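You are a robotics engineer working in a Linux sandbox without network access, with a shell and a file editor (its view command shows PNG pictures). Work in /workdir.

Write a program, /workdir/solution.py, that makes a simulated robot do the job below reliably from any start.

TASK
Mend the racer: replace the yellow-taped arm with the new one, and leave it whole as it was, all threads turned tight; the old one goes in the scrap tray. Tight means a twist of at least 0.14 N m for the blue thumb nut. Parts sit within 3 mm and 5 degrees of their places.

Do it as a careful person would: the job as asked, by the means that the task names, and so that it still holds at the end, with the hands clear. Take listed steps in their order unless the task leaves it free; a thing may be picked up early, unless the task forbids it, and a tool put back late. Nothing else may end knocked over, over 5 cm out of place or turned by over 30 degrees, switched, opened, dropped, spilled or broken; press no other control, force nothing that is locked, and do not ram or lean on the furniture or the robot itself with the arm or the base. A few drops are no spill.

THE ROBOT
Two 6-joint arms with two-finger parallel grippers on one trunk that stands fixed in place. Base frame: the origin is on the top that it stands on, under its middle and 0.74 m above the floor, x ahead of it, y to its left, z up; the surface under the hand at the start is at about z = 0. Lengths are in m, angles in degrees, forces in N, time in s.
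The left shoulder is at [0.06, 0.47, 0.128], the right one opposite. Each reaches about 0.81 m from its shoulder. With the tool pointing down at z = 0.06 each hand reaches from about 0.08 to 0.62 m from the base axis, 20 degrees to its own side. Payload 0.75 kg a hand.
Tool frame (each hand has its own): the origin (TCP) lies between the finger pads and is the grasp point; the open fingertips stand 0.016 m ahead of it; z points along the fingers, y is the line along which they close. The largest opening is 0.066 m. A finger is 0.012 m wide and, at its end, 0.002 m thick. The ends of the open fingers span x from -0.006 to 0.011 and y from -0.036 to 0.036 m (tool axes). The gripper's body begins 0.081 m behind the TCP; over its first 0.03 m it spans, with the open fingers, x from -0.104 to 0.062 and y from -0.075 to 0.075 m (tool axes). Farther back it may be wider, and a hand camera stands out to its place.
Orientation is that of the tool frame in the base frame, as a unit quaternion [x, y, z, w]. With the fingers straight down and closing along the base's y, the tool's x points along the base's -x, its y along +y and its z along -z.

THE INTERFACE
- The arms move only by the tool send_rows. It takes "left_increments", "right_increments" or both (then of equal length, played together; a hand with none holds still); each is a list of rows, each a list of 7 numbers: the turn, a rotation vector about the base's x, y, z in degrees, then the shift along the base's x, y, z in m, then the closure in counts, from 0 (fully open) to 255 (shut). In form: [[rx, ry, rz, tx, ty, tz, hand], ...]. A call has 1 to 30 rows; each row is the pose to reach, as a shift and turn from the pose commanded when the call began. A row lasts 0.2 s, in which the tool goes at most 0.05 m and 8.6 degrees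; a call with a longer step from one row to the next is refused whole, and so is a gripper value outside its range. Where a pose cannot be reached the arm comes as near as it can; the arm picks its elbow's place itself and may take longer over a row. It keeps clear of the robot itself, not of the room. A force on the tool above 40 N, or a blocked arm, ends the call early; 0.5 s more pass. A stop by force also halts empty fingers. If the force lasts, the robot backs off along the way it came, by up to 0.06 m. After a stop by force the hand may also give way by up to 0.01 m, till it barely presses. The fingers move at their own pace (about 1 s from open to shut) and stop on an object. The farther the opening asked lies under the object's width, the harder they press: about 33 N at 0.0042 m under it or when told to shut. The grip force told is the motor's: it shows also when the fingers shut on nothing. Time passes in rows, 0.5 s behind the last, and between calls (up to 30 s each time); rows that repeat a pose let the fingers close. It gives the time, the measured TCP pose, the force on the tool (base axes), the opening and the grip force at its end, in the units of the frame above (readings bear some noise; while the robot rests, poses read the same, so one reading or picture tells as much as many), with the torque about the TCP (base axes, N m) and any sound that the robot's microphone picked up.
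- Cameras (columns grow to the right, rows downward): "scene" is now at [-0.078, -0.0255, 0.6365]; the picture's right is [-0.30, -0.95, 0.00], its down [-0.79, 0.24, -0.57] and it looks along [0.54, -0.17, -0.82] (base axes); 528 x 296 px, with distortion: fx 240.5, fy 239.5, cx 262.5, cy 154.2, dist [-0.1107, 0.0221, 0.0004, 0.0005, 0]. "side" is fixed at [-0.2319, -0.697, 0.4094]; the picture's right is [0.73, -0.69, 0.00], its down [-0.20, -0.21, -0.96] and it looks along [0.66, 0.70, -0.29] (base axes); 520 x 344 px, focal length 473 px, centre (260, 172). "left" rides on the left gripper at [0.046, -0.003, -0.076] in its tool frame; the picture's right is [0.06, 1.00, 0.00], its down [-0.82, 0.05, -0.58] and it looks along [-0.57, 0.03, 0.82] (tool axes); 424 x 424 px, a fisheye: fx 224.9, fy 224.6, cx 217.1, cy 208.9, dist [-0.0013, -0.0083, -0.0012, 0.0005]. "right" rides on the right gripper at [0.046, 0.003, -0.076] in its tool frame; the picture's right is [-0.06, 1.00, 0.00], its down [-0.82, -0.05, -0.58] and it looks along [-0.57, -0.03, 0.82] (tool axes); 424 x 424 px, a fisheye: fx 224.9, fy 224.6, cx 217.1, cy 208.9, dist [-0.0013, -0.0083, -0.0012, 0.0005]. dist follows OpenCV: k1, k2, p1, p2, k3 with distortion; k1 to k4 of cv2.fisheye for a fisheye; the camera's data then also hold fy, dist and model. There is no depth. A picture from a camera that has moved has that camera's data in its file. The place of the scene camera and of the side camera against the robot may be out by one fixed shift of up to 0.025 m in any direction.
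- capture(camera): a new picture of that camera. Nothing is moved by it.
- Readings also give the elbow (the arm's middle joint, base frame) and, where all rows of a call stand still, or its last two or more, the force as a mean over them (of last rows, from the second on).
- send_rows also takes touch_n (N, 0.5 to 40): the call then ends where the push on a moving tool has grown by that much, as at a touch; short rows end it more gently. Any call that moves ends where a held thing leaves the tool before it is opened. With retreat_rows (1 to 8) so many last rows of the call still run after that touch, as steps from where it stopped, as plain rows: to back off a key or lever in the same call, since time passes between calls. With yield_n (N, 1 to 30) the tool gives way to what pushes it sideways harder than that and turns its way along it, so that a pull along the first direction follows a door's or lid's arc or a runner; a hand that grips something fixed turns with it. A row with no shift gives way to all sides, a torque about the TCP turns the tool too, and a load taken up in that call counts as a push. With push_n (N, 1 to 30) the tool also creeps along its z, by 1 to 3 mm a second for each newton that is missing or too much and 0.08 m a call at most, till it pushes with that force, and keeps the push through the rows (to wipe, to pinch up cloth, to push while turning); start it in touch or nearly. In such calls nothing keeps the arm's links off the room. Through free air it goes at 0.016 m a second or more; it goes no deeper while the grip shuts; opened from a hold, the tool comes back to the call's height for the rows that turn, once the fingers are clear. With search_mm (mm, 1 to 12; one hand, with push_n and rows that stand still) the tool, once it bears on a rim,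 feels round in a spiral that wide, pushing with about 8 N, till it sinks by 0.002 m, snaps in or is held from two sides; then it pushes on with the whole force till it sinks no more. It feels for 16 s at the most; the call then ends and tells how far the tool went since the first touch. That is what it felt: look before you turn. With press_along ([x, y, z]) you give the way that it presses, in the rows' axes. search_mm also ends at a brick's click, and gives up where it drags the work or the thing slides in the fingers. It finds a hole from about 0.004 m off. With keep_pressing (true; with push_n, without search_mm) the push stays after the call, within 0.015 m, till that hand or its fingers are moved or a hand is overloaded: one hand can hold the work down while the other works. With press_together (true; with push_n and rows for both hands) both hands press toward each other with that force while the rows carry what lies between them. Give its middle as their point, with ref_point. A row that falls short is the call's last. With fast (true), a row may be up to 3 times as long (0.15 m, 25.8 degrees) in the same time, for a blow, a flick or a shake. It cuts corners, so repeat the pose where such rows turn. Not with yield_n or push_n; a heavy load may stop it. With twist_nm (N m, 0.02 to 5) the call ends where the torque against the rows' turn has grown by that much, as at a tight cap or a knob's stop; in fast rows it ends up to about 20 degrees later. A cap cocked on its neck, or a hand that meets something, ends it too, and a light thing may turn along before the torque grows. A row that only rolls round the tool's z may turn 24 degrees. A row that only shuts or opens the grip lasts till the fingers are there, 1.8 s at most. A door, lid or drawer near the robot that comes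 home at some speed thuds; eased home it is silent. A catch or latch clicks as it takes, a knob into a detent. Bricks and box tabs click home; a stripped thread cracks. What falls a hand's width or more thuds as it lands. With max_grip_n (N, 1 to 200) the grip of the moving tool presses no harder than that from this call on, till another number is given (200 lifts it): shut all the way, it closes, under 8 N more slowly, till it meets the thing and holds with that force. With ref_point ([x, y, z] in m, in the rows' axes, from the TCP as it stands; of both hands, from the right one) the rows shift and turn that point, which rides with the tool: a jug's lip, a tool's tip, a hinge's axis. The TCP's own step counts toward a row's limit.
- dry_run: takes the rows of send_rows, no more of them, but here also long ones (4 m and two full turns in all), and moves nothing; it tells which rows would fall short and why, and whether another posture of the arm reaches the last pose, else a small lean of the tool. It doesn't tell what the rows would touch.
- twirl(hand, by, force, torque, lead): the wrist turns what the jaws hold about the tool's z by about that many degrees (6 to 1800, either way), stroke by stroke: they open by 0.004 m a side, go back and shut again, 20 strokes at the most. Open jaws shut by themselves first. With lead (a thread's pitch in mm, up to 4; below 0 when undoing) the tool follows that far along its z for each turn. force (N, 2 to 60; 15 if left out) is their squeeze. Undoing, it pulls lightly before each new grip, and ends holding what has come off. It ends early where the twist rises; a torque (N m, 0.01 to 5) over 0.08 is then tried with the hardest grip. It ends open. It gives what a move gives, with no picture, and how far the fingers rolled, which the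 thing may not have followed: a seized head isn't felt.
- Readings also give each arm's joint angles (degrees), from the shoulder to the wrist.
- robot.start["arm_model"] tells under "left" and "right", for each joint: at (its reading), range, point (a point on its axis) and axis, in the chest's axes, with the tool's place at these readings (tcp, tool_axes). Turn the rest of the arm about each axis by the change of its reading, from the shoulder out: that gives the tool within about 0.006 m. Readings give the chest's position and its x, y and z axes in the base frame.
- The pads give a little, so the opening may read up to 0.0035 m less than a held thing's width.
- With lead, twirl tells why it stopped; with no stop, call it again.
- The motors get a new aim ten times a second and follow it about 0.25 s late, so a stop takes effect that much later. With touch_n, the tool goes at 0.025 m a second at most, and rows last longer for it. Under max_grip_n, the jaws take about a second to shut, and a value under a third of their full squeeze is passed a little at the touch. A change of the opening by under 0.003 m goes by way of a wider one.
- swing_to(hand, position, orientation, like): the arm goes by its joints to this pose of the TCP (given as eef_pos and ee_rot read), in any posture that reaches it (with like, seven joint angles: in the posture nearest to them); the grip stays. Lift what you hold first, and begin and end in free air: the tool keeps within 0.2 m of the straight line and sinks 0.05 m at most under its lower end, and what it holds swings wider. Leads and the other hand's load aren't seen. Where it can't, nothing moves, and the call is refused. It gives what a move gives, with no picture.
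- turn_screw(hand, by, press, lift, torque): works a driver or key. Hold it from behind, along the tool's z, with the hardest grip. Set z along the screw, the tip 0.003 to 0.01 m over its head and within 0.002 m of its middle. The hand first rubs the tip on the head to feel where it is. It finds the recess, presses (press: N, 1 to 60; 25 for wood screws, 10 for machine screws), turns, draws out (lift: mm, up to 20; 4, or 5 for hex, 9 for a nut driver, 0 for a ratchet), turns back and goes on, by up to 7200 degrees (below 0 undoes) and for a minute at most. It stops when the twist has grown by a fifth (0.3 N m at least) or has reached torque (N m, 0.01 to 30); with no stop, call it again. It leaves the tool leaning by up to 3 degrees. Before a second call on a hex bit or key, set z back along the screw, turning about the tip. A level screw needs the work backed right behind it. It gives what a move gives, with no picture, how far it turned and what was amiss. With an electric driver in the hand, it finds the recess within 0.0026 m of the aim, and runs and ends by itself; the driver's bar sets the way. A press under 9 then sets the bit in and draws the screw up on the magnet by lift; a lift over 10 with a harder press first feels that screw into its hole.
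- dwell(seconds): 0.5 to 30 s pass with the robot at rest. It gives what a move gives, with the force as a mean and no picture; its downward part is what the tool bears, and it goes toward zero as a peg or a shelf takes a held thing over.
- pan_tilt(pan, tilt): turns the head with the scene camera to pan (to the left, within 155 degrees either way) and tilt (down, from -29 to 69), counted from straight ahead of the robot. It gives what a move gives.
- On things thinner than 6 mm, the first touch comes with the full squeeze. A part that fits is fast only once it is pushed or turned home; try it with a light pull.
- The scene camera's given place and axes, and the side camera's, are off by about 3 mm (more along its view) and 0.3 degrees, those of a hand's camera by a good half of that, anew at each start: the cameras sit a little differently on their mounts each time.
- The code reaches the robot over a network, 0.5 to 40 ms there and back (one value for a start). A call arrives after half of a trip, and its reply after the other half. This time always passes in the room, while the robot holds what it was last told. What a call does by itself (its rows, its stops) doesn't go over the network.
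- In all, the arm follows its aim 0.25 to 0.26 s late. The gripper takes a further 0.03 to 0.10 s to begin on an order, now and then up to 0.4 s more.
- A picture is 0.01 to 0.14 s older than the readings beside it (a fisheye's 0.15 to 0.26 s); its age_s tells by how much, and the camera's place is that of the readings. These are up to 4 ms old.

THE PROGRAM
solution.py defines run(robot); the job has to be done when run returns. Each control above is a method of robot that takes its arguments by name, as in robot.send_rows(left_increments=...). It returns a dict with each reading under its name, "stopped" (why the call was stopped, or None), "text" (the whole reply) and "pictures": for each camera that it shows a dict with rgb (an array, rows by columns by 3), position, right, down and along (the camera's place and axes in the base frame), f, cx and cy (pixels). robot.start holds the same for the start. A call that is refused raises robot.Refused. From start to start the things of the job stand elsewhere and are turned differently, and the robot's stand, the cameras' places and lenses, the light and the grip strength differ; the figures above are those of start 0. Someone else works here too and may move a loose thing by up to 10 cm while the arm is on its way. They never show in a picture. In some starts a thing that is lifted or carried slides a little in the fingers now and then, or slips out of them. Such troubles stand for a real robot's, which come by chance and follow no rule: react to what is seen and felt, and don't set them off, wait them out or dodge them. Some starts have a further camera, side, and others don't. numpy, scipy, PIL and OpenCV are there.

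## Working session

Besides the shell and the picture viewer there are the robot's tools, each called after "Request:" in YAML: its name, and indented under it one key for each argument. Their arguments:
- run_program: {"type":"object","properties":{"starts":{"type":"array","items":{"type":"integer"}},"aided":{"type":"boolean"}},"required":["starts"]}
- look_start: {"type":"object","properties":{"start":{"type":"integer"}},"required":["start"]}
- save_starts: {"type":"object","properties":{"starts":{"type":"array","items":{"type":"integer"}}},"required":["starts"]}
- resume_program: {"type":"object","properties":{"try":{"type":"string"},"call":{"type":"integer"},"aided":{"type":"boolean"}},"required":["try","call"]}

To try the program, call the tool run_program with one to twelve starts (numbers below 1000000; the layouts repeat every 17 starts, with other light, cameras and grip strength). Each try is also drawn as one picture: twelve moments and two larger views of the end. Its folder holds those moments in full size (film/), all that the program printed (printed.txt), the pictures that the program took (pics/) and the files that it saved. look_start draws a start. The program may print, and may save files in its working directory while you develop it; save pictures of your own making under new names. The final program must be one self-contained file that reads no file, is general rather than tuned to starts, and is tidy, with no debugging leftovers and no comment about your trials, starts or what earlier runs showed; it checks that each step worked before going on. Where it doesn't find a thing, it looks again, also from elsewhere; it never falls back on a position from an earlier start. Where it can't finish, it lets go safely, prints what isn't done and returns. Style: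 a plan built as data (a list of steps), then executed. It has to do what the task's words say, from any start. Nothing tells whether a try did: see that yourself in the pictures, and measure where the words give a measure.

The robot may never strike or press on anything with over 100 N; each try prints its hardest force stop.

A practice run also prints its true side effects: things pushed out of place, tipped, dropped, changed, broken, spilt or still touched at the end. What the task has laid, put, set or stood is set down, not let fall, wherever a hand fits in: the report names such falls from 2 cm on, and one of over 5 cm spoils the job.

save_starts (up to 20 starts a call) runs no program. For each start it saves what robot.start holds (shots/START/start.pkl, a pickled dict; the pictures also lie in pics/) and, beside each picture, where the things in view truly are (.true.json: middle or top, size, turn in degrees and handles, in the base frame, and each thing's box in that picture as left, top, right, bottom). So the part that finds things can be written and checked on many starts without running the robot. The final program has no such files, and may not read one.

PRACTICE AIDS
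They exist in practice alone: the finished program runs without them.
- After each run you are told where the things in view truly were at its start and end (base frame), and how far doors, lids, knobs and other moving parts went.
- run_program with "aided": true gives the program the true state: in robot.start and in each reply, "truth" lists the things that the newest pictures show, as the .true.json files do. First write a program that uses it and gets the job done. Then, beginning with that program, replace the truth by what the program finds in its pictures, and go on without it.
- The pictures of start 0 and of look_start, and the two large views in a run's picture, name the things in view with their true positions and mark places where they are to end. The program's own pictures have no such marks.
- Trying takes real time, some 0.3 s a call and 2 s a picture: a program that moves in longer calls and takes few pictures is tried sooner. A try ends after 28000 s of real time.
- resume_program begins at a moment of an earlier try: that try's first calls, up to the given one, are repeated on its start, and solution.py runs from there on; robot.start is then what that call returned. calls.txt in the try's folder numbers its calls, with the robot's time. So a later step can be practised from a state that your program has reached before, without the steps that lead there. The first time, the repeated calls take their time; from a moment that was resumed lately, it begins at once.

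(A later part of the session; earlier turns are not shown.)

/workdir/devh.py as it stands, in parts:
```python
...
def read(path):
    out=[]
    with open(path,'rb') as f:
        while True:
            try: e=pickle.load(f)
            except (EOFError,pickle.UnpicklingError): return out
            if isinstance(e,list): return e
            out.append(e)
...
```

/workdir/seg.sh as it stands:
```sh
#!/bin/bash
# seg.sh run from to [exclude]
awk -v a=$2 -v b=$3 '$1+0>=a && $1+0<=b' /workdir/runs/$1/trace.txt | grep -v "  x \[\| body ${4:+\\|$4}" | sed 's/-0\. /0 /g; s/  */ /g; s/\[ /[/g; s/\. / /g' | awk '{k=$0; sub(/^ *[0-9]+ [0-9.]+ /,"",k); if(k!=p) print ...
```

Request:
run_program:
  starts: [2014,2015,2003,2007,2013,2000]
  aided: true

```text
start 2014: the program ran to its end; ended at 1315 s after 826 calls; force stops 0; side effects: none; picture: runs/038_start2014/film.png
truly, at the start (base frame, m): arm middle [0.377, -0.222, 0.038], turned -45.0 degrees; arm middle [0.377, -0.127, 0.038], turned 45.0 degrees; arm middle [0.283, -0.128, 0.038], turned 135.0 degrees; arm middle [0.467, -0.494, 0.016], turned -122.0 degrees; silver clamp plate middle [0.33, -0.175, 0.041], turned -90.0 degrees; orange canopy middle [0.33, -0.175, 0.051], turned -90.0 degrees; yellow-taped arm middle [0.283, -0.222, 0.038], turned -135.0 degrees; scrap top [0.42, 0.03, 0.013], turned -90.0 degrees; landing pad middle [0.366, 0.32, 0.001], its own corners [[0.208, 0.487, 0.001], [0.205, 0.16, 0.001], [0.535, 0.162, 0.001], [0.425, 0.343, 0.001]], 88% lying open; racer body middle [0.334, -0.175, 0.034], turned -90.0 degrees; green repair board middle [0.33, -0.175, 0.014], turned -90.0 degrees; orange wire reel middle [0.699, 0.305, 0.377], turned 90.0 degrees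; grey wire reel middle [0.699, 0.215, 0.377], turned 90.0 degrees; racer leaflet middle [0.588, -0.165, 0.133], turned -89.0 degrees
truly, at the end (base frame, m): arm middle [0.377, -0.222, 0.038], turned -44.0 degrees; arm middle [0.377, -0.128, 0.038], turned 45.0 degrees; arm middle [0.282, -0.127, 0.038], turned 135.0 degrees; arm middle [0.282, -0.222, 0.038], turned -136.0 degrees; silver clamp plate middle [0.329, -0.174, 0.041], turned -91.0 degrees; blue thumb nut middle [0.285, -0.175, 0.043], turned -156.0 degrees; blue thumb nut middle [0.373, -0.176, 0.043], turned -175.0 degrees; orange canopy middle [0.329, -0.175, 0.051], turned -90.0 degrees; yellow-taped arm middle [0.423, 0.024, 0.034], turned -103.0 degrees; scrap top [0.42, 0.03, 0.013], turned -90.0 degrees; landing pad middle [0.366, 0.32, 0.001], its own corners [[0.208, 0.487, 0.001], [0.205, 0.16, 0.001], [0.535, 0.162, 0.001], [0.425, 0.343, 0.001]], 88% lying open; racer body middle [0.334, -0.175, 0.034], turned -91.0 degrees; green repair board middle [0.33, -0.175, 0.014], turned -90.0 degrees
The racer is mended.

start 2015: the program ran to its end; ended at 1057 s after 680 calls; force stops 0; side effects: none; picture: runs/038_start2015/film.png
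truly, at the start (base frame, m): arm middle [0.377, -0.172, 0.038], turned -45.0 degrees; arm middle [0.377, -0.078, 0.038], turned 45.0 degrees; arm middle [0.283, -0.078, 0.038], turned 135.0 degrees; arm middle [0.118, -0.08, 0.021], turned 57.0 degrees; silver clamp plate middle [0.33, -0.125, 0.041], turned -90.0 degrees; orange canopy middle [0.33, -0.125, 0.051], turned -90.0 degrees; yellow-taped arm middle [0.283, -0.172, 0.038], turned -135.0 degrees; scrap top [0.42, 0.08, 0.013], turned -90.0 degrees; scrap tray middle [0.42, 0.08, 0.023], turned -90.0 degrees; racer body middle [0.334, -0.125, 0.034], turned -90.0 degrees; green repair board middle [0.33, -0.125, 0.014], turned -90.0 degrees; racer leaflet middle [0.587, -0.138, 0.133], turned -90.0 degrees; landing pad middle [0.366, 0.37, 0.001], its own corners [[0.209, 0.537, 0.001], [0.205, 0.21, 0.001], [0.535, 0.212, 0.001], [0.425, 0.393, 0.001]], 88% lying open; blue wire reel middle [0.699, -0.485, 0.377], turned 90.0 degrees
truly, at the end (base frame, m): arm middle [0.377, -0.173, 0.038], turned -45.0 degrees; arm middle [0.378, -0.078, 0.038], turned 45.0 degrees; arm middle [0.283, -0.077, 0.038], turned 135.0 degrees; arm middle [0.283, -0.172, 0.038], turned -135.0 degrees; silver clamp plate middle [0.33, -0.124, 0.041], turned -91.0 degrees; orange canopy middle [0.33, -0.125, 0.051], turned -90.0 degrees; yellow-taped arm middle [0.42, 0.069, 0.034], turned -97.0 degrees; scrap top [0.42, 0.08, 0.013], turned -90.0 degrees; landing pad middle [0.366, 0.37, 0.001], its own corners [[0.209, 0.537, 0.001], [0.205, 0.21, 0.001], [0.535, 0.212, 0.001], [0.425, 0.393, 0.001]], 88% lying open; racer body middle [0.334, -0.125, 0.034], turned -91.0 degrees; green repair board middle [0.33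, -0.125, 0.014], turned -90.0 degrees; scrap tray middle [0.42, 0.08, 0.023], turned -90.0 degrees
The racer is mended.

start 2003: the program ran to its end; ended at 1383 s after 890 calls; force stops 0; side effects: none; picture: runs/038_start2003/film.png
truly, at the start (base frame, m): arm middle [0.377, -0.022, 0.038], turned -45.0 degrees; arm middle [0.377, 0.072, 0.038], turned 45.0 degrees; arm middle [0.283, 0.072, 0.038], turned 135.0 degrees; arm middle [0.379, -0.156, 0.03], turned 95.0 degrees; silver clamp plate middle [0.33, 0.025, 0.041], turned -90.0 degrees; orange canopy middle [0.33, 0.025, 0.051], turned -90.0 degrees; yellow-taped arm middle [0.283, -0.022, 0.038], turned -135.0 degrees; scrap top [0.42, 0.23, 0.013], turned -90.0 degrees; scrap tray middle [0.42, 0.23, 0.023], turned -90.0 degrees; racer body middle [0.334, 0.025, 0.034], turned -90.0 degrees; green repair board middle [0.33, 0.025, 0.014], turned -90.0 degrees; racer leaflet middle [0.608, 0.079, 0.133], turned -89.0 degrees; landing pad middle [0.366, 0.52, 0.001], its own corners [[0.209, 0.687, 0.001], [0.205, 0.36, 0.001], [0.535, 0.362, 0.001], [0.425, 0.543, 0.001]], 88% lying open
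truly, at the end (base frame, m): arm middle [0.376, -0.023, 0.038], turned -46.0 degrees; arm middle [0.377, 0.072, 0.038], turned 44.0 degrees; arm middle [0.283, 0.073, 0.038], turned 134.0 degrees; arm middle [0.281, -0.022, 0.038], turned -136.0 degrees; silver clamp plate middle [0.33, 0.026, 0.041], turned -91.0 degrees; blue thumb nut middle [0.286, 0.026, 0.043], turned -174.0 degrees; blue thumb nut middle [0.374, 0.025, 0.043], turned 97.0 degrees; orange canopy middle [0.33, 0.025, 0.051], turned -91.0 degrees; yellow-taped arm middle [0.42, 0.229, 0.034], turned -102.0 degrees; scrap top [0.42, 0.23, 0.013], turned -90.0 degrees; landing pad middle [0.366, 0.52, 0.001], its own corners [[0.209, 0.687, 0.001], [0.205, 0.36, 0.001], [0.535, 0.362, 0.001], [0.425, 0.543, 0.001]], 88% lying open; scrap tray middle [0.42, 0.23, 0.023], turned -90.0 degrees; racer body middle [0.334, 0.025, 0.034], turned -91.0 degrees
The racer is mended.

start 2007: the program ran to its end; ended at 1056 s after 688 calls; force stops 0; side effects: none; picture: runs/038_start2007/film.png
truly, at the start (base frame, m): arm middle [0.377, -0.172, 0.038], turned -45.0 degrees; arm middle [0.377, -0.078, 0.038], turned 45.0 degrees; arm middle [0.283, -0.078, 0.038], turned 135.0 degrees; arm middle [0.397, -0.298, 0.038], turned -73.0 degrees; silver clamp plate middle [0.33, -0.125, 0.041], turned -90.0 degrees; orange canopy middle [0.33, -0.125, 0.051], turned -90.0 degrees; yellow-taped arm middle [0.283, -0.172, 0.038], turned -135.0 degrees; scrap top [0.42, 0.08, 0.013], turned -90.0 degrees; scrap tray middle [0.42, 0.08, 0.023], turned -90.0 degrees; racer body middle [0.334, -0.125, 0.034], turned -90.0 degrees; green repair board middle [0.33, -0.125, 0.014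], turned -90.0 degrees; racer leaflet middle [0.607, -0.21, 0.133], turned -93.0 degrees; blue wire reel middle [0.699, -0.485, 0.377], turned 90.0 degrees; landing pad middle [0.366, 0.37, 0.001], its own corners [[0.209, 0.537, 0.001], [0.205, 0.21, 0.001], [0.535, 0.212, 0.001], [0.425, 0.393, 0.001]], 88% lying open; white wire reel middle [0.699, -0.575, 0.377], turned 90.0 degrees
truly, at the end (base frame, m): arm middle [0.377, -0.173, 0.038], turned -45.0 degrees; arm middle [0.377, -0.079, 0.038], turned 45.0 degrees; arm middle [0.282, -0.077, 0.038], turned 134.0 degrees; arm middle [0.282, -0.172, 0.038], turned -135.0 degrees; silver clamp plate middle [0.329, -0.125, 0.041], turned -91.0 degrees; orange canopy middle [0.329, -0.126, 0.051], turned -91.0 degrees; yellow-taped arm middle [0.418, 0.067, 0.034], turned -98.0 degrees; scrap top [0.419, 0.079, 0.013], turned -90.0 degrees; landing pad middle [0.366, 0.37, 0.001], its own corners [[0.209, 0.537, 0.001], [0.205, 0.21, 0.001], [0.535, 0.212, 0.001], [0.425, 0.393, 0.001]], 88% lying open; racer body middle [0.333, -0.126, 0.034], turned -91.0 degrees; green repair board middle [0.329, -0.126, 0.014], turned -90.0 degrees; scrap tray middle [0.419, 0.079, 0.023], turned -90.0 degrees; racer leaflet middle [0.607, -0.21, 0.133], turned -93.0 degrees
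The racer is mended.

start 2013: the program ran to its end; ended at 1261 s after 827 calls; force stops 0; side effects: none; picture: runs/038_start2013/film.png
truly, at the start (base frame, m): arm middle [0.377, -0.072, 0.038], turned -45.0 degrees; arm middle [0.377, 0.023, 0.038], turned 45.0 degrees; arm middle [0.283, 0.022, 0.038], turned 135.0 degrees; arm middle [0.235, -0.264, 0.03], turned 61.0 degrees; silver clamp plate middle [0.33, -0.025, 0.041], turned -90.0 degrees; orange canopy middle [0.33, -0.025, 0.051], turned -90.0 degrees; yellow-taped arm middle [0.283, -0.072, 0.038], turned -135.0 degrees; scrap top [0.42, 0.18, 0.013], turned -90.0 degrees; racer body middle [0.334, -0.025, 0.034], turned -90.0 degrees; green repair board middle [0.33, -0.025, 0.014], turned -90.0 degrees; scrap tray middle [0.42, 0.18, 0.023], turned -90.0 degrees; racer leaflet middle [0.605, 0.029, 0.133], turned -88.0 degrees
truly, at the end (base frame, m): arm middle [0.377, -0.072, 0.038], turned -44.0 degrees; arm middle [0.377, 0.023, 0.038], turned 46.0 degrees; arm middle [0.283, 0.023, 0.038], turned 134.0 degrees; arm middle [0.282, -0.072, 0.038], turned -135.0 degrees; silver clamp plate middle [0.329, -0.025, 0.041], turned -91.0 degrees; blue thumb nut middle [0.286, -0.025, 0.043], turned 119.0 degrees; blue thumb nut middle [0.374, -0.026, 0.043], turned 132.0 degrees; orange canopy middle [0.33, -0.025, 0.051], turned -90.0 degrees; yellow-taped arm middle [0.42, 0.18, 0.034], turned -101.0 degrees; scrap top [0.419, 0.18, 0.013], turned -90.0 degrees; landing pad middle [0.366, 0.47, 0.001], its own corners [[0.208, 0.637, 0.001], [0.205, 0.31, 0.001], [0.535, 0.312, 0.001], [0.425, 0.493, 0.001]], 88% lying open; scrap tray middle [0.419, 0.18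, 0.023], turned -90.0 degrees
The racer is mended.

start 2000: the program ran to its end; ended at 1147 s after 752 calls; force stops 0; side effects: none; picture: runs/038_start2000/film.png
truly, at the start (base frame, m): arm middle [0.377, -0.122, 0.038], turned -45.0 degrees; arm middle [0.377, -0.027, 0.038], turned 45.0 degrees; arm middle [0.283, -0.028, 0.038], turned 135.0 degrees; arm middle [0.376, -0.32, 0.03], turned -57.0 degrees; silver clamp plate middle [0.33, -0.075, 0.041], turned -90.0 degrees; orange canopy middle [0.33, -0.075, 0.051], turned -90.0 degrees; yellow-taped arm middle [0.283, -0.122, 0.038], turned -135.0 degrees; scrap top [0.42, 0.13, 0.013], turned -90.0 degrees; racer body middle [0.334, -0.075, 0.034], turned -90.0 degrees; scrap tray middle [0.42, 0.13, 0.023], turned -90.0 degrees; green repair board middle [0.33, -0.075, 0.014], turned -90.0 degrees; racer leaflet middle [0.609, -0.174, 0.133], turned -89.0 degrees; landing pad middle [0.366, 0.42, 0.001], its own corners [[0.208, 0.587, 0.001], [0.205, 0.26, 0.001], [0.535, 0.262, 0.001], [0.425, 0.443, 0.001]], 88% lying open
truly, at the end (base frame, m): arm middle [0.377, -0.123, 0.038], turned -45.0 degrees; arm middle [0.378, -0.027, 0.038], turned 45.0 degrees; arm middle [0.283, -0.028, 0.038], turned 135.0 degrees; arm middle [0.283, -0.123, 0.038], turned -135.0 degrees; silver clamp plate middle [0.33, -0.074, 0.041], turned -91.0 degrees; blue thumb nut middle [0.286, -0.075, 0.043], turned 102.0 degrees; blue thumb nut middle [0.374, -0.076, 0.043], turned -176.0 degrees; orange canopy middle [0.33, -0.075, 0.051], turned -91.0 degrees; yellow-taped arm middle [0.419, 0.118, 0.034], turned -97.0 degrees; scrap top [0.42, 0.13, 0.013], turned -90.0 degrees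; landing pad middle [0.366, 0.42, 0.001], its own corners [[0.208, 0.587, 0.001], [0.205, 0.26, 0.001], [0.535, 0.262, 0.001], [0.425, 0.443, 0.001]], 88% lying open; scrap tray middle [0.42, 0.13, 0.023], turned -90.0 degrees; racer body middle [0.334, -0.075, 0.034], turned -91.0 degrees; green repair board middle [0.33, -0.075, 0.014], turned -90.0 degrees
The racer is mended.
```

```bash
cd /workdir; ./sm.sh 038; python3 tn.py 038; python3 ta.py 038; mkdir -p bak038; cp geo.py sight.py parts.py hand.py job.py main.py bak038/; ls runs/038_start2000 | grep -v '^ck_'
```

```text
## 038_start2000
739 ! ['heard: snap']
752 cpu 80
## 038_start2003
278 put in the new arm: the new arm has slid in the fingers
332 put in the new arm: the new arm sits askew
343 put in the new arm: the new arm has slid in the fingers x2
824 put on the canopy: the canopy is not where it was
878 ! ['heard: snap']
890 cpu 141
## 038_start2007
675 ! ['heard: snap']
688 cpu 71
## 038_start2013
197 ! ['stopped in row 13 (right hand): the held thing left the tool; the commanded pose is now the measured one']
197 take off the rear nut: the fingers have slid off the rear nut
815 ! ['heard: snap']
827 cpu 85
## 038_start2014
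785 put on the canopy: the canopy is not where it was
811 ! ['heard: snap']
826 cpu 150
## 038_start2015
668 ! ['heard: snap']
680 cpu 88
038_start2000 front [1915, 2113, 2262] rear [1916, 2264, 2277]
038_start2003 front [1916, 2122, 2275] rear [1920, 2264, 2276]
038_start2007 front [1918, 2155, 2264] rear [1911, 2259, 2275]
038_start2013 front [1920, 2097, 2230] rear [1913, 2289, 2293]
038_start2014 front [1914, 2106, 2260] rear [1917, 2281, 2284]
038_start2015 front [1915, 2156, 2260] rear [1917, 2238, 2263]
## 038_start2000
totc:0,0,0,0 totfn:0,0,0,0 totrn:1,0,0,0 totcp:1,0,0,0 lttaitst:1,0,.,0 pitna:1,0,0,0 potcp:1,0,-1,0 stfnois:1,0,0,0 rtfnol:1,0,0,0 strnois:1,1,-1,-1 rtrnol:2,0,1,1 sttcplf:2,0,1,1 stnas:2,0,1,1 sta1s:0,0,1,1 sta2s:0,0,1,1 sta3s:0,0,1,1 rtrnd:1,0,0,1 rtfnd:1,0,0,1 ttfnt:0,0,0,0 ttrnt:0,0,0,0 sttcpssr:0,0,0,0 potc:0,0,0,0 ttha:0,0,0,0
## 038_start2003
totc:0,0,0,0 totfn:-1,1,1,0 totrn:-1,1,1,-1 totcp:-1,1,1,-1 lttaitst:-1,1,.,-1 pitna:-1,1,0,-1 potcp:-1,1,-1,-1 stfnois:0,1,-1,-1 rtfnol:0,1,-1,-1 strnois:0,1,-1,-2 rtrnol:0,1,0,-2 sttcplf:0,1,0,-2 stnas:0,1,0,-2 sta1s:0,1,0,-2 sta2s:0,0,0,-2 sta3s:0,0,0,-1 rtrnd:0,-2,0,0 rtfnd:0,-1,0,0 ttfnt:-1,-1,0,-1 ttrnt:-1,-1,0,-1 sttcpssr:-1,-1,0,-1 potc:-1,-1,-1,-1 ttha:-1,-1,-1,-1
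## 038_start2007
totc:0,0,0,0 totfn:0,0,0,0 totrn:1,0,0,0 totcp:1,0,0,0 lttaitst:1,0,.,0 pitna:1,0,0,0 potcp:0,0,0,-1 stfnois:0,0,0,-1 rtfnol:1,0,0,0 strnois:1,0,0,-1 rtrnol:1,0,1,0 sttcplf:1,0,1,0 stnas:1,0,1,0 sta1s:0,0,1,0 sta2s:0,0,1,0 sta3s:0,0,1,0 rtrnd:0,0,1,0 rtfnd:0,0,1,1 ttfnt:-1,-1,0,0 ttrnt:-1,-1,0,0 sttcpssr:-1,-1,0,0 potc:0,-1,0,0 ttha:0,-1,0,0
## 038_start2013
totc:0,0,0,0 totfn:0,0,0,0 totrn:2,-1,0,0 totcp:2,-1,0,0 lttaitst:2,-1,.,0 pitna:2,-1,-1,0 potcp:2,-1,-1,0 stfnois:2,0,-1,-1 rtfnol:2,-1,-1,1 strnois:2,0,-1,-1 rtrnol:2,-1,1,1 sttcplf:2,-1,1,1 stnas:2,-1,1,1 sta1s:1,-1,1,1 sta2s:1,-1,1,1 sta3s:1,-1,1,1 rtrnd:2,-1,1,2 rtfnd:2,-1,1,2 ttfnt:1,-2,0,1 ttrnt:1,-2,0,1 sttcpssr:1,-2,0,1 potc:1,-1,0,1 ttha:1,-1,0,1
## 038_start2014
totc:0,0,0,0 totfn:0,0,0,0 totrn:0,0,0,0 totcp:0,0,0,0 lttaitst:0,0,.,0 pitna:0,1,-1,-1 potcp:0,1,-1,-1 stfnois:0,1,-1,-1 rtfnol:0,0,-1,0 strnois:0,0,-1,-1 rtrnol:2,0,1,1 sttcplf:2,0,1,1 stnas:2,0,1,1 sta1s:-1,0,1,1 sta2s:-1,0,1,1 sta3s:-1,0,1,1 rtrnd:0,0,1,1 rtfnd:0,0,0,1 ttfnt:0,0,-1,1 ttrnt:0,0,-1,1 sttcpssr:0,0,-1,1 potc:0,0,-1,1 ttha:0,0,-1,1
## 038_start2015
totc:0,0,0,0 totfn:0,0,0,0 totrn:0,0,0,0 totcp:0,0,0,0 lttaitst:0,0,.,0 pitna:0,1,0,-1 potcp:0,1,0,-1 stfnois:0,1,0,-1 rtfnol:0,0,0,0 strnois:0,1,0,-1 rtrnol:1,1,1,0 sttcplf:1,1,1,0 stnas:1,1,1,0 sta1s:1,1,1,0 sta2s:1,1,1,0 sta3s:1,1,1,0 rtrnd:1,1,1,0 rtfnd:1,0,1,0 ttfnt:0,0,0,0 ttrnt:0,0,0,0 sttcpssr:0,0,0,0 potc:0,0,0,0 ttha:0,0,0,0
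calls.txt
film
film.png
fits.pkl
log.pkl
pics
printed.txt
solution.py
trace.txt
```

```bash
cd /workdir && grep -h "twists" runs/038_start2013/trace.txt runs/038_start2015/trace.txt runs/038_start2000/trace.txt | sed 's/  */ /g'; W=170 ./seg.sh 038_start2013 180 215 'body\|regrip'; W=170 ./seg.sh 038_start2003 255 400 'body\|beside'
```

```text
 720 1132.1 twists 0.022 [0.05 0.12 0.11 0.12 0.09 0.11 0.14 0.19] gap 20.6
 734 1147.2 twists 0.022 [0.13 0.09 0.16 0.17 0.16 0.19 0.24 0.22] gap 20.1
 744 1157.6 twists 0.022 [0.17 0.16 0.19 0.24 0.22 0.23 0.24 0.25] gap 20.5
 774 1193.6 twists 0.037 [0.16 0.08 0.08 0.25 0.29 0.14 0.07 0.15] gap 20.0
 784 1204.2 twists 0.037 [0.29 0.14 0.07 0.15 0.18 0.11 0.04 0.27] gap 20.3
 585 941.9 twists 0.018 [0.08 0.11 0.14 0.13 0.16 0.15 0.18 0.24] gap 20.1
 599 956.7 twists 0.018 [0.2 0.2 0.23 0.18 0.09 0.09 0.21 0.24] gap 20.0
 608 965.7 twists 0.018 [0.09 0.09 0.21 0.24 0.18 0.1 0.14 0.27] gap 20.3
 639 1002.8 twists 0.030 [0. 0. 0. 0.28 0.23 0.26 0.29] gap 20.2
 643 1013.4 twists 0.050 [0.02 0.06 0.06 0.04 0.09 0.09 0.11 0.12] gap 20.9
 658 1030.1 twists 0.050 [0.07 0.15 0.21 0.17 0.11 0.16 0.22 0.21] gap 20.2
 672 1045.1 twists 0.050 [0.23 0.25 0.14 0.13 0.15 0.18 0.27 0.27] gap 20.2
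 702 1081.6 twists 0.043 [0.24 0.18 0.04 0.22 0.33 0.35 0.24 0.16] gap 20.7
 709 1088.5 twists 0.043 [0.18 0.04 0.22 0.33 0.35 0.24 0.16 0.33] gap 20.1
 182 309.4 stroke -320 gap 21.3 mz -0.05 True
 186 314.8 rear nut 0.86/57 by [0.2 0 -0.2] [0 0 -0.] err [0.3 0.6 0 ] y0 t1/0
 186 314.8 height 4.04 model 4.26
 188 320.0 stroke -320 gap 20.9 mz -0.06 True
 192 325.6 rear nut 0.90/57 by [0.1 -0.1 0.4] [0 0 0.] err [0.3 0.6 1.2] y0 t1/0
 192 325.6 height 5.24 model 4.80
 197 334.3 ! send_rows ['stopped in row 13 (right hand): the held thing left the tool; the commanded pose is now the measured one']
 197 334.3 stroke -251 gap 0.0 mz 0.06 False
 197 334.3 TROUBLE take off the rear nut: the fingers have slid off the rear nut
 200 337.9 regained [-0.01 -0.76 -0.96 0.04 0.16 -0.03]
 209 351.0 rear nut 0.79/51 by [0.1 0 0 ] [0 0 0.] err [0 0.5 0.8] y0 t1/0
 209 351.0 height 4.79 model 4.80
 211 356.2 stroke -319 gap 20.9 mz -0.03 True
 215 361.6 rear nut 0.79/53 by [0.1 -0.1 -0.9] [0 0 0.] err [0 -0.5 -0.1] y0 t1/0
 215 361.6 height 3.90 model 4.80
 258 438.2 old arm 0.81/152 by [-1.8 1 -0.6] [-0.3 0.5 -0.1] err [2.7 -1.8 -1.1] y-0 t13/13
 259 439.4 === lay the taped arm in the scrap tray
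 259 439.4 take new arm right False 27.4 [388 -124 61 6 1 69.] [256 -46 56 14 2 -161.] t0
 264 453.7 new arm 0.90/166 by [0.3 2.6 -1.4] [0.3 0.4 0.4] err [0.5 -0.8 2.2] y0 t14/13
 266 455.8 new arm 0.88/205 by [-0.7 -0.3 -0.3] [-0.4 -0.1 -0.2] err [1.2 -0.5 1.4] y1 t13/13
 274 466.6 new arm 0.86/208 by [-0.6 -0.2 -0.2] [-0.2 0.3 -0.3] err [1.8 -0.5 1.2] y0 t13/13
 278 477.1 new arm 0.84/159 by [-4.7 -3 -10.2] [-3.8 4.7 0.3] err [0.3 -1.7 1.8] y-1 t5/5
 278 477.1 TROUBLE put in the new arm: the new arm has slid in the fingers
 279 479.4 take new arm right False 27.4 [264 -43 115 14 4 -162.] [258 -43 57 20 7 -160.] t0
 281 481.4 new arm 0.86/163 by [-0.2 -0.1 -0.3] [-0.2 0.2 0 ] err [-0.7 -2.2 2.6] y0 t1/0
 281 481.4 miss [[-2.6, -0.8, 16.1], [-2.6, -0.8, 16.2]] f [-1.0, -0.6, -2.0]
 283 483.4 new arm 0.82/153 by [0 0 -0.] [0.2 0.2 -0.2] err [-0.3 -2.3 1.5] y-0 t1/0
 283 483.4 miss [[-1.0, 2.0, 9.6], [-1.0, 2.0, 9.5]] f [-0.3, 0.2, -0.5]
 285 485.0 new arm 0.84/161 by [-0.1 0.1 -0.1] [-0.1 -0.1 0.2] err [-0.4 -2.3 2.6] y-1 t0/0
 285 485.0 miss [[-0.2, 0.1, 9.5], [-0.2, 0.0, 9.5]] f [-0.6, -0.3, -0.5]
 287 486.7 new arm 0.82/155 by [0 0 -0.] [0.1 0.2 -0.1] err [-0.5 -2 2.2] y-1 t0/0
 287 486.7 miss [[0.6, 1.4, 10.5], [0.7, 1.4, 10.4]] f [0.7, 1.2, 0.1]
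 289 488.2 new arm 0.81/155 by [0 0 -0.] [-0.1 0 0.1] err [-0.7 -2.3 2.8] y-1 t0/0
 289 488.2 miss [[0.5, 1.1, 9.7], [0.5, 1.1, 9.7]] f [0.8, 1.0, 0.8]
 291 490.2 new arm 0.80/152 by [-0.8 0.1 -1 ] [-0.3 0.5 0.3] err [-0.6 -2.1 2.1] y-0 t1/0
 291 490.2 miss [[0.3, 1.5, 8.8], [0.4, 1.4, 8.9]] f [-0.2, -1.6, 3.4]
 293 491.9 new arm 0.88/168 by [0 0 0.] [0 0 -0.] err [-0.5 -2 2.8] y-0 t1/0
 293 491.9 miss [[-0.4, -2.8, 17.2], [-0.4, -2.8, 17.4]] f [0.2, 0.4, -0.4]
 295 493.9 new arm 0.86/161 by [-0.1 -0.1 -0.1] [0 0.2 -0.1] err [-0.1 -2.1 2.1] y-1 t0/0
 295 493.9 miss [[0.5, 0.9, 10.2], [0.4, 1.0, 10.1]] f [0.6, 1.5, 0.8]
 297 495.9 new arm 0.80/147 by [-1.6 0.3 -2.2] [-0.5 1.2 0.5] err [-0.2 -1.7 1.9] y0 t1/1
 297 495.9 miss [[-0.1, 4.8, 8.2], [-0.1, 4.7, 8.4]] f [0.2, -0.3, 5.9]
 299 497.5 new arm 0.81/151 by [0 0 -0.1] [0 0 0.] err [-0.4 -2.8 2.7] y-0 t0/1
 299 497.5 miss [[-0.1, -1.7, 12.3], [-0.1, -1.6, 12.3]] f [0.7, 0.9, 0.4]
 301 499.3 new arm 0.76/137 by [-0.1 0.1 -0.1] [0 0 0.] err [0.3 -1.8 2.7] y0 t0/1
 301 499.3 miss [[0.6, 2.6, 10.0], [0.6, 2.5, 9.9]] f [1.1, 1.3, 2.3]
 303 500.8 new arm 0.75/136 by [0 0 -0.1] [0 0 0.] err [0.1 -2.5 2.7] y-0 t0/1
 303 500.8 hold 0.76/142 by [-0.1 0 0 ] [-0.1 0.1 0 ] err [0.1 -2.5 2.8] y-0 t0/1
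 303 500.8 miss [[0.4, 1.9, 9.7], [0.4, 1.9, 9.7]] f [0.0, 1.3, 0.7]
 305 505.1 new arm 0.76/143 by [-0.1 0 0 ] [0 0.1 0 ] err [0.3 -1.8 2.7] y-0 t1/1
 305 505.1 miss [[0.5, 1.6, 9.6], [0.5, 1.5, 9.6]] f [-0.1, 0.5, 1.0]
 307 506.7 new arm 0.76/143 by [0 0 -0.] [0.1 0 0 ] err [0.2 -1.8 2.6] y-0 t1/1
 307 506.7 miss [[0.5, 1.6, 9.5], [0.5, 1.6, 9.5]] f [0.8, 0.0, 1.5]
 309 508.3 new arm 0.75/143 by [0 0 -0.] [0 0 0.] err [0.2 -1.9 2.5] y-0 t1/1
 309 508.3 miss [[0.4, 1.4, 9.4], [0.4, 1.4, 9.4]] f [1.3, 0.5, 1.7]
 311 509.9 new arm 0.76/140 by [0 0 -0.] [0 0 0.] err [-0.1 -2.6 2.4] y-0 t1/1
 311 509.9 miss [[0.2, -0.4, 9.0], [0.2, -0.4, 9.1]] f [0.1, -1.9, 0.3]
 313 511.4 new arm 0.77/142 by [0 0 0.] [0 -0.1 0 ] err [-0.5 -2.4 2.5] y-0 t1/1
 313 511.4 miss [[-0.3, -0.2, 9.0], [-0.3, -0.2, 9.1]] f [-1.1, -0.6, -1.2]
 315 513.0 new arm 0.76/141 by [0 0 0.] [0 0 -0.] err [-0.6 -2.4 2.4] y-0 t1/1
 315 513.0 miss [[-0.4, -0.1, 8.9], [-0.4, -0.1, 9.0]] f [-0.9, -2.2, -1.4]
 317 514.6 new arm 0.75/146 by [0 0 0.] [0 0.1 0 ] err [-0.5 -2.3 2.5] y-0 t1/1
 317 514.6 miss [[-0.4, -0.1, 9.1], [-0.4, -0.1, 9.2]] f [-0.3, -0.7, -0.6]
 319 516.2 new arm 0.77/148 by [0 0 -0.] [0.1 0 0 ] err [-0.5 -2 2.6] y-0 t1/1
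 319 516.2 miss [[-0.3, 0.2, 9.1], [-0.3, 0.2, 9.3]] f [-0.7, -0.7, -0.4]
 321 517.8 new arm 0.74/139 by [0 0 -0.] [0 0.1 0 ] err [-0.4 -1.8 2.3] y-0 t1/1
 321 517.8 hold 0.77/145 by [0.1 -0.1 -0.1] [0 0 -0.1] err [-0.4 -1.8 2.3] y-0 t1/1
 321 517.8 miss [[-0.2, 0.4, 9.0], [-0.2, 0.4, 9.2]] f [-0.5, -1.6, -1.1]
 323 522.1 new arm 0.74/140 by [1 -2.2 -1.9] [0.4 -0.3 -1.7] err [-2.4 -3.2 -3.9] y0 t1/5
 323 522.1 hold 0.75/145 by [6.5 -0.7 10.2] [3.1 -5.2 -2.3] err [-0.4 -2.7 1.8] y-0 t5/5
 323 522.1 miss [[0.5, -1.8, -1.1], [0.2, -1.5, -0.9]] f [-0.7, -0.6, 1.8]
 325 525.9 new arm 0.74/136 by [-0.3 0.1 -0.8] [0 -0.1 0.1] err [-2.4 -2.6 -4 ] y0 t1/5
 325 525.9 hold 0.74/138 by [4.6 2.2 11.8] [3.5 -4.5 -0.5] err [-0.5 -2 1.9] y-0 t6/5
 325 525.9 miss [[-0.3, 1.0, -0.4], [-0.2, 0.9, -0.6]] f [-0.2, -0.8, -0.2]
 328 530.7 new arm 0.66/103 by [0.1 0 0.3] [0 0.4 -0.1] err [-1.6 -2.3 -2.1] y-0 t1/5
 328 530.7 miss [[0.2, -0.0, 0.4], [0.2, 0.0, 0.4]] f [-0.3, 1.8, -0.4]
 332 538.5 wider 0.72/390 at [337.6 24.6 0 0 -0.6 -2.1] by [-3.5 -9.2 -1.2] [-0.3 -0.9 -0.5]
 332 538.5 new arm 0.70/82 by [-0.5 3.6 0 ] [0 -0.1 1.2] err [-1.5 0.3 -4 ] y1 t0/5
 332 538.5 sits new arm [-2.12 -2.98 0.05 0.02 0.06 1.18]
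 332 538.5 arm 1 0.91/47 by [-0.8 0.2 0 ] [0 0 -0.8] err [-0.2 -0.1 -1.1] y0 t0/0
 332 538.5 sits arm 1 [-0.5 0.68 -0.02 -0.02 -0.03 -0.8 ]
 332 538.5 arm 2 0.99/49 by [0.1 0 0 ] [0 0 0.5] err [0 0.1 -1.1] y-0 t0/0
 332 538.5 sits arm 2 [-0.07 -0.09 0.03 -0.01 0.03 0.46]
 332 538.5 arm 3 0.86/90 by [0.3 0.8 0 ] [0.1 0 -1.5] err [0.1 -0.5 -0.9] y-1 t0/0
 332 538.5 sits arm 3 [-0.35 0.79 0.02 0.08 0.03 -1.51]
 332 538.5 TROUBLE put in the new arm: the new arm sits askew
 332 538.5 take new arm right False 27.4 [260 -46 56 13 3 -150.] [259 -48 56 13 3 -151.] t0
 337 547.3 wider 0.76/282 at [339.5 30.8 2.1 0.2 0.3 -1.8] by [1.4 6.2 2.1] [0.3 0.3 0 ]
 337 547.3 new arm 0.76/117 by [0.3 -1 -1 ] [0.3 0.6 -0.8] err [-0.7 -1 -2.6] y1 t1/5
 339 550.0 new arm 0.75/140 by [-0.5 -0.3 -1.2] [0.4 0.5 -0.2] err [-1.2 -1.1 -4.3] y0 t2/5
 343 555.6 new arm 0.62/115 by [-1.1 3.5 -1.3] [-0.1 -0.3 2 ] err [-2 -2.3 -6.3] y-1 t1/5
 343 555.6 hold 0.84/160 by [3.6 7.2 12.5] [2.9 -4.8 2.4] err [0.5 -0.7 1.2] y-1 t5/5
 343 555.6 TROUBLE put in the new arm: the new arm has slid in the fingers
 344 559.6 take new arm right False 27.4 [262 -41 98 12 5 -151.] [259 -42 55 6 1 -155.] t0
 346 561.2 new arm 0.81/163 by [-0.2 0 -0.3] [-0.1 0.2 0 ] err [0.2 -0.9 1.5] y-0 t0/0
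 346 561.2 miss [[-0.0, 0.4, 16.3], [-0.0, 0.5, 16.4]] f [0.2, 0.0, -0.6]
 348 563.3 new arm 0.75/154 by [0 0 0.] [-0.2 -0.1 0.1] err [0.9 -1.6 0.8] y0 t0/0
 348 563.3 hold 0.76/155 by [0 0.1 0.1] [-0.2 -0.2 0.1] err [0.9 -1.6 0.8] y0 t0/0
 348 563.3 miss [[1.6, -0.0, 10.0], [1.6, -0.1, 9.9]] f [0.4, 0.7, -0.4]
 350 567.5 new arm 0.75/151 by [0.1 -0.1 0 ] [0 0 -0.] err [-0.2 -0.3 1 ] y-0 t0/1
 350 567.5 miss [[0.8, 2.1, 9.8], [0.8, 2.1, 9.7]] f [-1.5, -1.7, -0.7]
 352 569.1 new arm 0.76/153 by [0 -0.1 -0.1] [0 0 -0.] err [-0.1 -0.3 1 ] y-0 t0/1
 352 569.1 miss [[0.8, 2.1, 9.7], [0.8, 2.1, 9.6]] f [0.0, -0.8, -0.9]
 354 570.8 new arm 0.75/150 by [0 0 0.] [-0.1 0 0 ] err [1.2 -1.3 1.5] y-0 t0/0
 354 570.8 hold 0.76/155 by [0 0 -0.1] [-0.1 0 0.1] err [1.2 -1.3 1.5] y-0 t0/0
 354 570.8 miss [[-0.1, 0.1, 9.4], [-0.0, 0.1, 9.4]] f [-0.1, -1.3, -2.0]
 356 574.8 new arm 0.77/155 by [0 0 0.] [0.1 0 0 ] err [0.4 -1.6 1.1] y-0 t0/1
 356 574.8 miss [[0.2, 0.9, 10.1], [0.2, 0.9, 10.1]] f [0.0, 0.3, 0.4]
 358 576.9 new arm 0.72/148 by [3.2 0.9 7.5] [1.8 -3.9 -0.3] err [1.4 -1.2 0.9] y-0 t4/4
 358 576.9 hold 0.72/147 by [2.4 2 8.1] [1.8 -4.7 0.6] err [0.9 -0.9 0.8] y1 t5/4
 358 576.9 TROUBLE put in the new arm: the new arm has slid in the fingers
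 359 581.5 take new arm right False 27.4 [258 -42 88 6 1 -155.] [259 -42 55 1 0 -155.] t0
 361 582.9 new arm 0.84/170 by [0.4 -0.1 0.6] [0.4 -0.3 -0.3] err [0.3 -0.6 0.8] y-1 t0/0
 361 582.9 miss [[-0.6, 1.6, 16.9], [-0.7, 1.7, 16.7]] f [0.2, 0.0, -0.4]
 363 584.8 new arm 0.78/163 by [0.2 0.1 0.4] [0 -0.3 0.1] err [1.3 -1 0.4] y-0 t0/0
 363 584.8 miss [[1.1, -0.6, 7.8], [1.1, -0.6, 7.8]] f [-0.1, 0.7, -0.4]
 365 586.4 new arm 0.79/163 by [0 0 -0.1] [0 0 -0.] err [0.3 -0.4 1 ] y-0 t0/0
 365 586.4 miss [[0.2, 1.0, 7.4], [0.2, 1.1, 7.4]] f [0.6, 0.5, -1.1]
 367 588.0 new arm 0.79/163 by [0 0 -0.] [0 0.1 0 ] err [1.5 -1.2 1.1] y-0 t0/0
 367 588.0 miss [[0.3, 0.2, 7.7], [0.3, 0.2, 7.7]] f [-0.1, -1.5, -1.3]
 369 589.9 new arm 0.75/154 by [3.3 -0.2 6 ] [1.2 -3.3 -0.8] err [0.8 -0.7 0.4] y0 t3/3
 369 589.9 hold 0.76/161 by [3.5 -0.2 6.3] [1.4 -3.5 -0.8] err [0.8 -0.8 0.5] y0 t3/3
 369 589.9 miss [[1.2, -0.8, 6.1], [1.1, -0.7, 5.4]] f [-1.4, -1.3, 0.5]
 371 593.4 new arm 0.81/169 by [-0.1 -0.1 -0.3] [0 0.2 -0.1] err [0.9 -0.4 0.4] y-0 t0/0
 371 593.4 miss [[0.7, -0.4, 13.1], [0.6, -0.3, 13.1]] f [-0.3, -1.0, -0.9]
 373 595.3 new arm 0.82/167 by [0 0 -0.] [0 0 0.] err [0.9 0 0.2] y0 t0/0
 373 595.3 miss [[0.6, 2.3, 8.2], [0.6, 2.3, 8.1]] f [0.3, 1.4, -1.1]
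 375 597.0 new arm 0.79/164 by [0 0 -0.] [0.1 0.1 0 ] err [0.4 -0.5 0.2] y0 t0/0
 375 597.0 miss [[-0.1, 0.8, 8.2], [-0.1, 0.8, 8.2]] f [0.6, 1.0, -0.2]
 377 598.8 new arm 0.76/159 by [0.6 0 0.9] [0.1 -0.6 -0.1] err [0.9 -0.8 -0.1] y0 t1/1
 377 598.8 miss [[0.4, -1.6, 2.0], [0.5, -1.6, 2.2]] f [1.0, -0.1, -0.9]
 379 600.7 new arm 0.75/155 by [0.4 0 0.7] [0.2 -0.3 -0.1] err [0.5 -0.7 -0.2] y-0 t0/0
 379 600.7 hold 0.73/157 by [0.3 0.1 0.7] [0.2 -0.3 -0.1] err [0.5 -0.7 -0.2] y-0 t0/0
 379 600.7 miss [[0.3, -0.5, 1.2], [0.2, -0.5, 1.2]] f [0.4, 0.3, 2.9]
 382 605.5 new arm 0.82/150 by [-0.6 0.7 0.3] [-0.2 0 0.6] err [0.1 0.2 0.3] y1 t1/0
 382 605.5 miss [[-0.4, 0.6, 0.4], [-0.3, 0.5, 0.4]] f [0.3, 0.7, 0.4]
 387 613.0 new arm 0.78/111 by [-0.3 0.3 0.2] [0 -0.1 -0.1] err [-0.3 0.3 -0.7] y-0 t0/0
 387 613.0 sits new arm [0.01 -0.45 0.15 0.04 0.05 -0.14]
 387 613.0 arm 1 0.89/37 by [0.1 0 0 ] [0 0 0.1] err [-0.1 -0.1 -0.9] y0 t0/0
 387 613.0 sits arm 1 [-0.41 0.65 0 -0.03 -0.03 -0.74]
 387 613.0 arm 2 0.98/55 by [0.2 0 0 ] [0 0 0.2] err [0.1 -0.2 -1 ] y-0 t0/0
 387 613.0 sits arm 2 [-0.14 -0.22 0.08 -0.02 0.06 0.66]
 387 613.0 arm 3 0.84/101 by [0.2 0 0.1] [0 0 0.2] err [0.4 0.3 -0.8] y-0 t0/0
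 387 613.0 sits arm 3 [-0.24 0.91 0.08 0.1 0.05 -1.36]
 388 614.5 === put in the new arm
 389 615.5 === see that arm 1 sits on its pins
 390 616.5 === see that arm 2 sits on its pins
 391 617.6 === see that arm 3 sits on its pins
 391 617.6 take plate left False 29.8 [278 239 32 0 -1 178.] [335 25 56 0 0 178.] t0
 398 632.6 plate 0.93/351 by [0.1 0.5 0.5] [0.6 0.2 0 ] err [2.6 0.3 1.8] y89 t1/0
 400 634.6 plate 0.94/411 by [-0.7 0 -0.6] [-0.3 0 -0.1] err [2 0.5 1.2] y89 t1/0
```

```bash
cd /workdir && grep -E " (body|wider|cal|x) " runs/038_start2003/trace.txt | awk '$1<60 || ($1>230 && $1<400)' | sed 's/  */ /g; s/\. / /g' | cut -c1-150 | awk 'NR<22 || NR%2==0'
```

```text
 6 12.2 cal [0.89, 0.84, 0.85, 0.89] 0.89/595 at [319.1 36.4 1.8 3.1 2.2 2.2] by [ 9.7 -6.2 -9.4] [-0.7 0 -0.2]
 6 12.2 x [ -0 -0.2 0.46 -3.31 1.31 -0.53 -0 0 -0 0.02 -0.01 -0 332.25 17.42 -0.03 2.45] cost 1.1
 9 19.3 cal [0.93] 0.93/706 at [334.1 20 -0.5 -0.8 0.2 2.6] by [ 1.8 2.6 -0.5] [-0.8 0.2 0.1]
 9 19.3 x [ 0 0.27 -0.5 -3.46 2.09 2.98 0.03 0.14 0.03 0.08 -0.3 0.02 333.32 18.05 0.16 -1.09] cost 5.2
 11 22.8 cal [0.87] 0.87/642 at [332.9 17.3 0.6 -0.1 -0.2 -1.1] by [-0.4 -0.7 0.4] [-0.1 -0.2 -0 ]
 11 22.8 x [ 0 0.51 -0.94 -3.38 2.31 2.81 0.19 0.1 0.03 0.15 -0.31 0.02 333.13 18.53 0.25 -0.93] cost 7.1
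 14 27.5 cal [0.85] 0.85/665 at [332.8 18.1 0.7 -0.1 0.2 -0.8] by [-0.3 -0.4 0.4] [-0.1 0.2 0.1]
 14 27.5 x [ -0 0.57 -1.06 -3.41 2.34 2.78 0.2 0.11 0.07 0.16 -0.34 0.02 333.3 18.68 0.42 -0.87] cost 9.1
 17 31.9 cal [0.94] 0.94/648 at [338.2 24.9 5 1.1 -0.8 -0.5] by [4.9 6.2 4.6] [ 1.1 -0.9 0.4]
 17 31.9 x [ -0 2.58 -4.36 -3.6 3.89 3.85 0.69 -0.86 0.17 0.43 -0.32 0.02 336.98 22.17 -1.14 -1.92] cost 127.7
 22 38.6 body 0.84/162 at [335.5 24.2 0.5 0.1 -0.1 -1.9] by [-1.5 2.1 0.5] [ 0.1 -0.1 -0 ]
 24 42.2 body 0.95/180 at [335.2 22.4 -0.2 -0.1 0.1 -1.9] by [-0.3 -1.8 -0.8] [-0.2 0.2 0 ]
 26 46.5 body 0.84/76 at [332.3 20.6 -0.6 -0.2 0.1 -1.7] by [-2.9 -1.8 -0.3] [-0 0.1 0.1]
 29 53.8 body 0.34/59 at [337 19.3 -0 -0 0 -2.1] by [ 1.9 -3.1 0.2] [ 0.1 -0.1 -0.2]
 29 53.8 wider 0.57/101 at [346.9 29.5 0.6 0 -0.1 -1.8] by [11.7 7.1 0.9] [ 0.2 -0.1 0.1]
 31 58.0 body 0.75/147 at [344.4 24.5 0.5 0 -0 -1.9] by [-2.4 -5 -0.1] [-0 0 -0.2]
 33 62.0 body 0.84/117 at [345.8 24.1 1 -0.3 0 -1.8] by [ 1.4 -0.5 0.4] [-0.3 0.1 0.1]
 38 76.8 body 0.29/126 at [343.9 24.3 0.2 0 -0 -2 ] by [-1.9 0.2 -0.8] [ 0.3 -0.1 -0.2]
 38 76.8 wider 0.82/369 at [336.8 24.7 -0.2 -0.1 -0.2 -2.1] by [-9 0.6 -1.1] [ 0.2 -0.2 -0.3]
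 41 81.3 body 0.81/380 at [336.8 24.5 -0.1 -0.2 -0.1 -2.2] by [-0 -0.1 0 ] [-0.1 0.1 -0.1]
 46 88.1 body 0.78/290 at [336.6 24.4 0 -0.1 -0.1 -2.2] by [-0.2 -0.1 0.2] [ 0 0 -0.1]
 50 95.0 body 0.33/19 at [336.8 26.9 0.1 -0 0 -2.5] by [0.3 2.5 0.1] [ 0.1 0.1 -0.2]
 231 396.9 body 0.92/40 at [337.1 23.1 0.1 0 0 -2.4] by [ 1.1 -2.4 0 ] [0.2 0.3 0.4]
 240 411.6 body 0.79/271 at [336.1 25.3 -0.1 -0.1 0.1 -2 ] by [ 0.1 -0.2 -0.2] [0.1 0.4 0.8]
 249 423.0 body 0.87/132 at [336 26.1 0.1 -0 0.1 -1.9] by [0.6 0.7 0.5] [-0 -0 -0.]
 258 438.2 body 0.94/72 at [337 26.3 -0.2 0 -0 -1.8] by [ 0.9 0.2 -0.3] [ 0 -0.1 0.1]
 266 455.8 body 0.80/142 at [343.8 27.2 0.5 0 -0.1 -2.3] by [-0.2 0.1 -0.2] [-0.1 0 -0.4]
 278 477.1 body 0.82/224 at [338.8 31.7 0.7 -0 0.2 -1.7] by [-5.2 4.9 0.3] [0 0.3 0.8]
 283 483.4 body 0.83/210 at [339.9 32.4 0.9 -0 0.2 -1.9] by [ 0.4 -0.5 -0.1] [-0 0 0.]
 287 486.7 body 0.84/199 at [340.1 33 0.8 0 0.1 -1.9] by [ 0.3 0.1 -0.1] [-0 -0 0.1]
 291 490.2 body 0.82/207 at [339.9 32.4 0.8 -0 0.1 -2 ] by [ 0.1 -0.3 -0.4] [-0.1 -0.1 -0.2]
 295 493.9 body 0.81/204 at [340.1 32.9 1 0 0.1 -2 ] by [ 0.2 -0.3 -0 ] [-0 -0 0.1]
 299 497.5 body 0.83/208 at [340.3 33.7 1.2 0.1 0.1 -2 ] by [0 1.2 0.2] [ 0 -0 0.1]
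 303 500.8 body 0.81/211 at [340.2 33 1 0.1 0.1 -2.1] by [0.3 0.3 0.3] [ 0.1 0 -0 ]
 307 506.7 body 0.82/212 at [340.1 33.1 0.9 0.1 0.1 -2 ] by [0 0 0.] [-0 -0 0.]
 311 509.9 body 0.80/203 at [340.2 33.5 1 0.1 0.1 -1.9] by [0.2 0.5 0 ] [-0 0 0.1]
 315 513.0 body 0.83/210 at [340.3 33.2 0.9 0 0.1 -2 ] by [ 0 -0.1 -0.1] [ 0 0 -0.1]
 319 516.2 body 0.81/201 at [340.3 33.2 0.9 0 0.1 -2.1] by [0 0 0.] [-0 0 0.]
 323 522.1 body 0.82/188 at [340 33.2 0.6 -0 0.1 -2.1] by [ 0.1 0.2 -0.2] [-0 -0 -0.]
 328 530.7 body 0.72/294 at [341.1 33.7 1.2 0.2 0.3 -1.6] by [0.6 0.3 0.4] [0.2 0.2 0.6]
 332 538.5 wider 0.72/390 at [337.6 24.6 -0 -0 -0.6 -2.1] by [-3.5 -9.2 -1.2] [-0.3 -0.9 -0.5]
 337 547.3 body 0.37/143 at [338.6 26.6 -0.7 -0.1 -0.1 -3 ] by [ 0.5 2 -0.7] [ 0 -0.1 -1.2]
 339 550.0 body 0.76/326 at [339.4 30.5 1.6 0.1 0.2 -1.8] by [-0.1 -0.3 -0.6] [-0.1 -0.1 -0 ]
 346 561.2 body 0.81/168 at [338.9 30.8 0.8 0 0.1 -1.9] by [ 0 -1.1 0.2] [-0 0 0.1]
 350 567.5 body 0.76/156 at [338.8 31.1 0.6 -0 0 -1.8] by [ 0.1 -0.9 0.6] [-0 0 0.3]
 354 570.8 body 0.76/136 at [338.5 31.7 -0 0 0 -1.9] by [-0.1 0.9 -0.5] [ 0.1 -0 -0.1]
 358 576.9 body 0.74/130 at [338.3 31.5 -0.1 0 0 -2 ] by [-0.3 -0.6 -0.2] [-0 -0 -0.]
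 363 584.8 body 0.77/135 at [337.9 30.7 -0.4 -0.1 -0.1 -1.9] by [-0.1 0.2 -0.6] [-0 -0.2 -0 ]
 367 588.0 body 0.79/137 at [337.9 30.8 -0.6 -0.1 -0.1 -2 ] by [-0.2 0.4 -0.2] [ 0 -0.1 -0.2]
 371 593.4 body 0.74/127 at [337.9 29.7 -0 -0.1 0.1 -1.8] by [-0.1 -1 0.5] [-0 0.1 0.2]
 375 597.0 body 0.75/131 at [338 29.9 -0.2 -0.1 -0 -1.7] by [ 0.3 0.2 -0.2] [ 0 -0.1 0 ]
 379 600.7 body 0.78/119 at [338 30.2 -0.3 -0.1 -0 -1.7] by [ 0.4 -0.1 0.2] [-0 0.1 0.2]
 387 613.0 body 0.84/485 at [337.5 24.9 0.3 -0.6 -0.1 -2.2] by [ 0.1 -2.8 -0.2] [-0.2 -0.1 -0.2]
 398 632.6 body 0.93/49 at [338.4 24.1 -0 -0 -0 -1.9] by [ 0.9 -0.8 -0.1] [ 0.1 -0 0.2]
```

```bash
cd /workdir && for d in runs/03[0-8]_*; do echo "$(basename $d) $(grep ' x \[' $d/trace.txt 2>/dev/null | sed 's/.*cost //' | tr '\n' ' ')"; done | awk 'NF>2' | column -c 200; python3 - <<'E'
from devh import read
for e in read('/workdir/runs/038_start2003/log.pkl'):
    if e['kind']=='shot' and e['n']<35: o=e['o']; print(e['n'],o['right_joint angles'],o['right_force'],o['right_moment'],e['pic'].get('age_s'))
E
```

```text
4 [51.8, 15.2, 0.0, 69.7, -0.1, 95.4, 48.3] [-1.6, -1.1, -1.0] [0.05, 0.02, -0.01] 0.228
6 [61.6, 36.3, 0.0, 50.2, 0.2, 83.9, 48.1] [-0.1, 1.1, 0.9] [-0.02, 0.01, -0.02] 0.218
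9 [70.6, 53.3, 0.0, 28.0, -11.6, 100.1, -82.2] [1.2, 4.6, 0.8] [-0.05, 0.0, 0.04] 0.248
11 [61.9, 43.8, 0.0, 46.5, 3.4, 88.4, -131.3] [0.6, 1.5, -0.3] [-0.01, 0.03, 0.0] 0.241
14 [61.0, 38.4, 0.0, 57.4, 1.4, 73.4, 8.1] [-0.4, 0.2, -0.1] [0.02, 0.0, -0.03] 0.227
17 [52.6, 55.5, 0.0, 19.5, 13.7, 105.6, 82.6] [0.6, 1.5, 0.4] [-0.09, 0.05, 0.0] 0.22
18 [52.6, 55.5, 0.0, 19.5, 13.7, 105.6, 82.6] [0.6, 1.5, 0.4] [-0.09, 0.05, 0.0] 0.219
22 [73.4, 26.7, 0.0, 65.5, 3.8, 56.2, -4.2] [0.6, 2.1, 0.8] [0.03, 0.01, 0.02] 0.227
24 [63.3, 38.4, 0.0, 44.7, 4.3, 65.2, 34.8] [0.2, 1.0, -0.2] [-0.01, 0.06, -0.02] 0.23
26 [62.0, 57.4, 0.0, 26.1, 3.3, 55.9, -3.7] [0.9, 1.7, -0.6] [0.03, -0.01, -0.04] 0.226
29 [58.0, 0.9, 0.0, 93.8, 3.6, 83.2, -3.7] [-0.7, -0.4, -1.0] [-0.03, 0.0, 0.0] 0.23
31 [42.2, 18.5, 0.0, 69.7, 3.6, 89.8, 34.3] [2.0, 1.8, 0.8] [-0.04, 0.02, 0.01] 0.223
33 [43.4, 21.5, 0.0, 80.4, 3.5, 76.4, -3.8] [-1.3, -1.3, -0.2] [-0.01, 0.06, 0.02] 0.219bash: column: command not found
```

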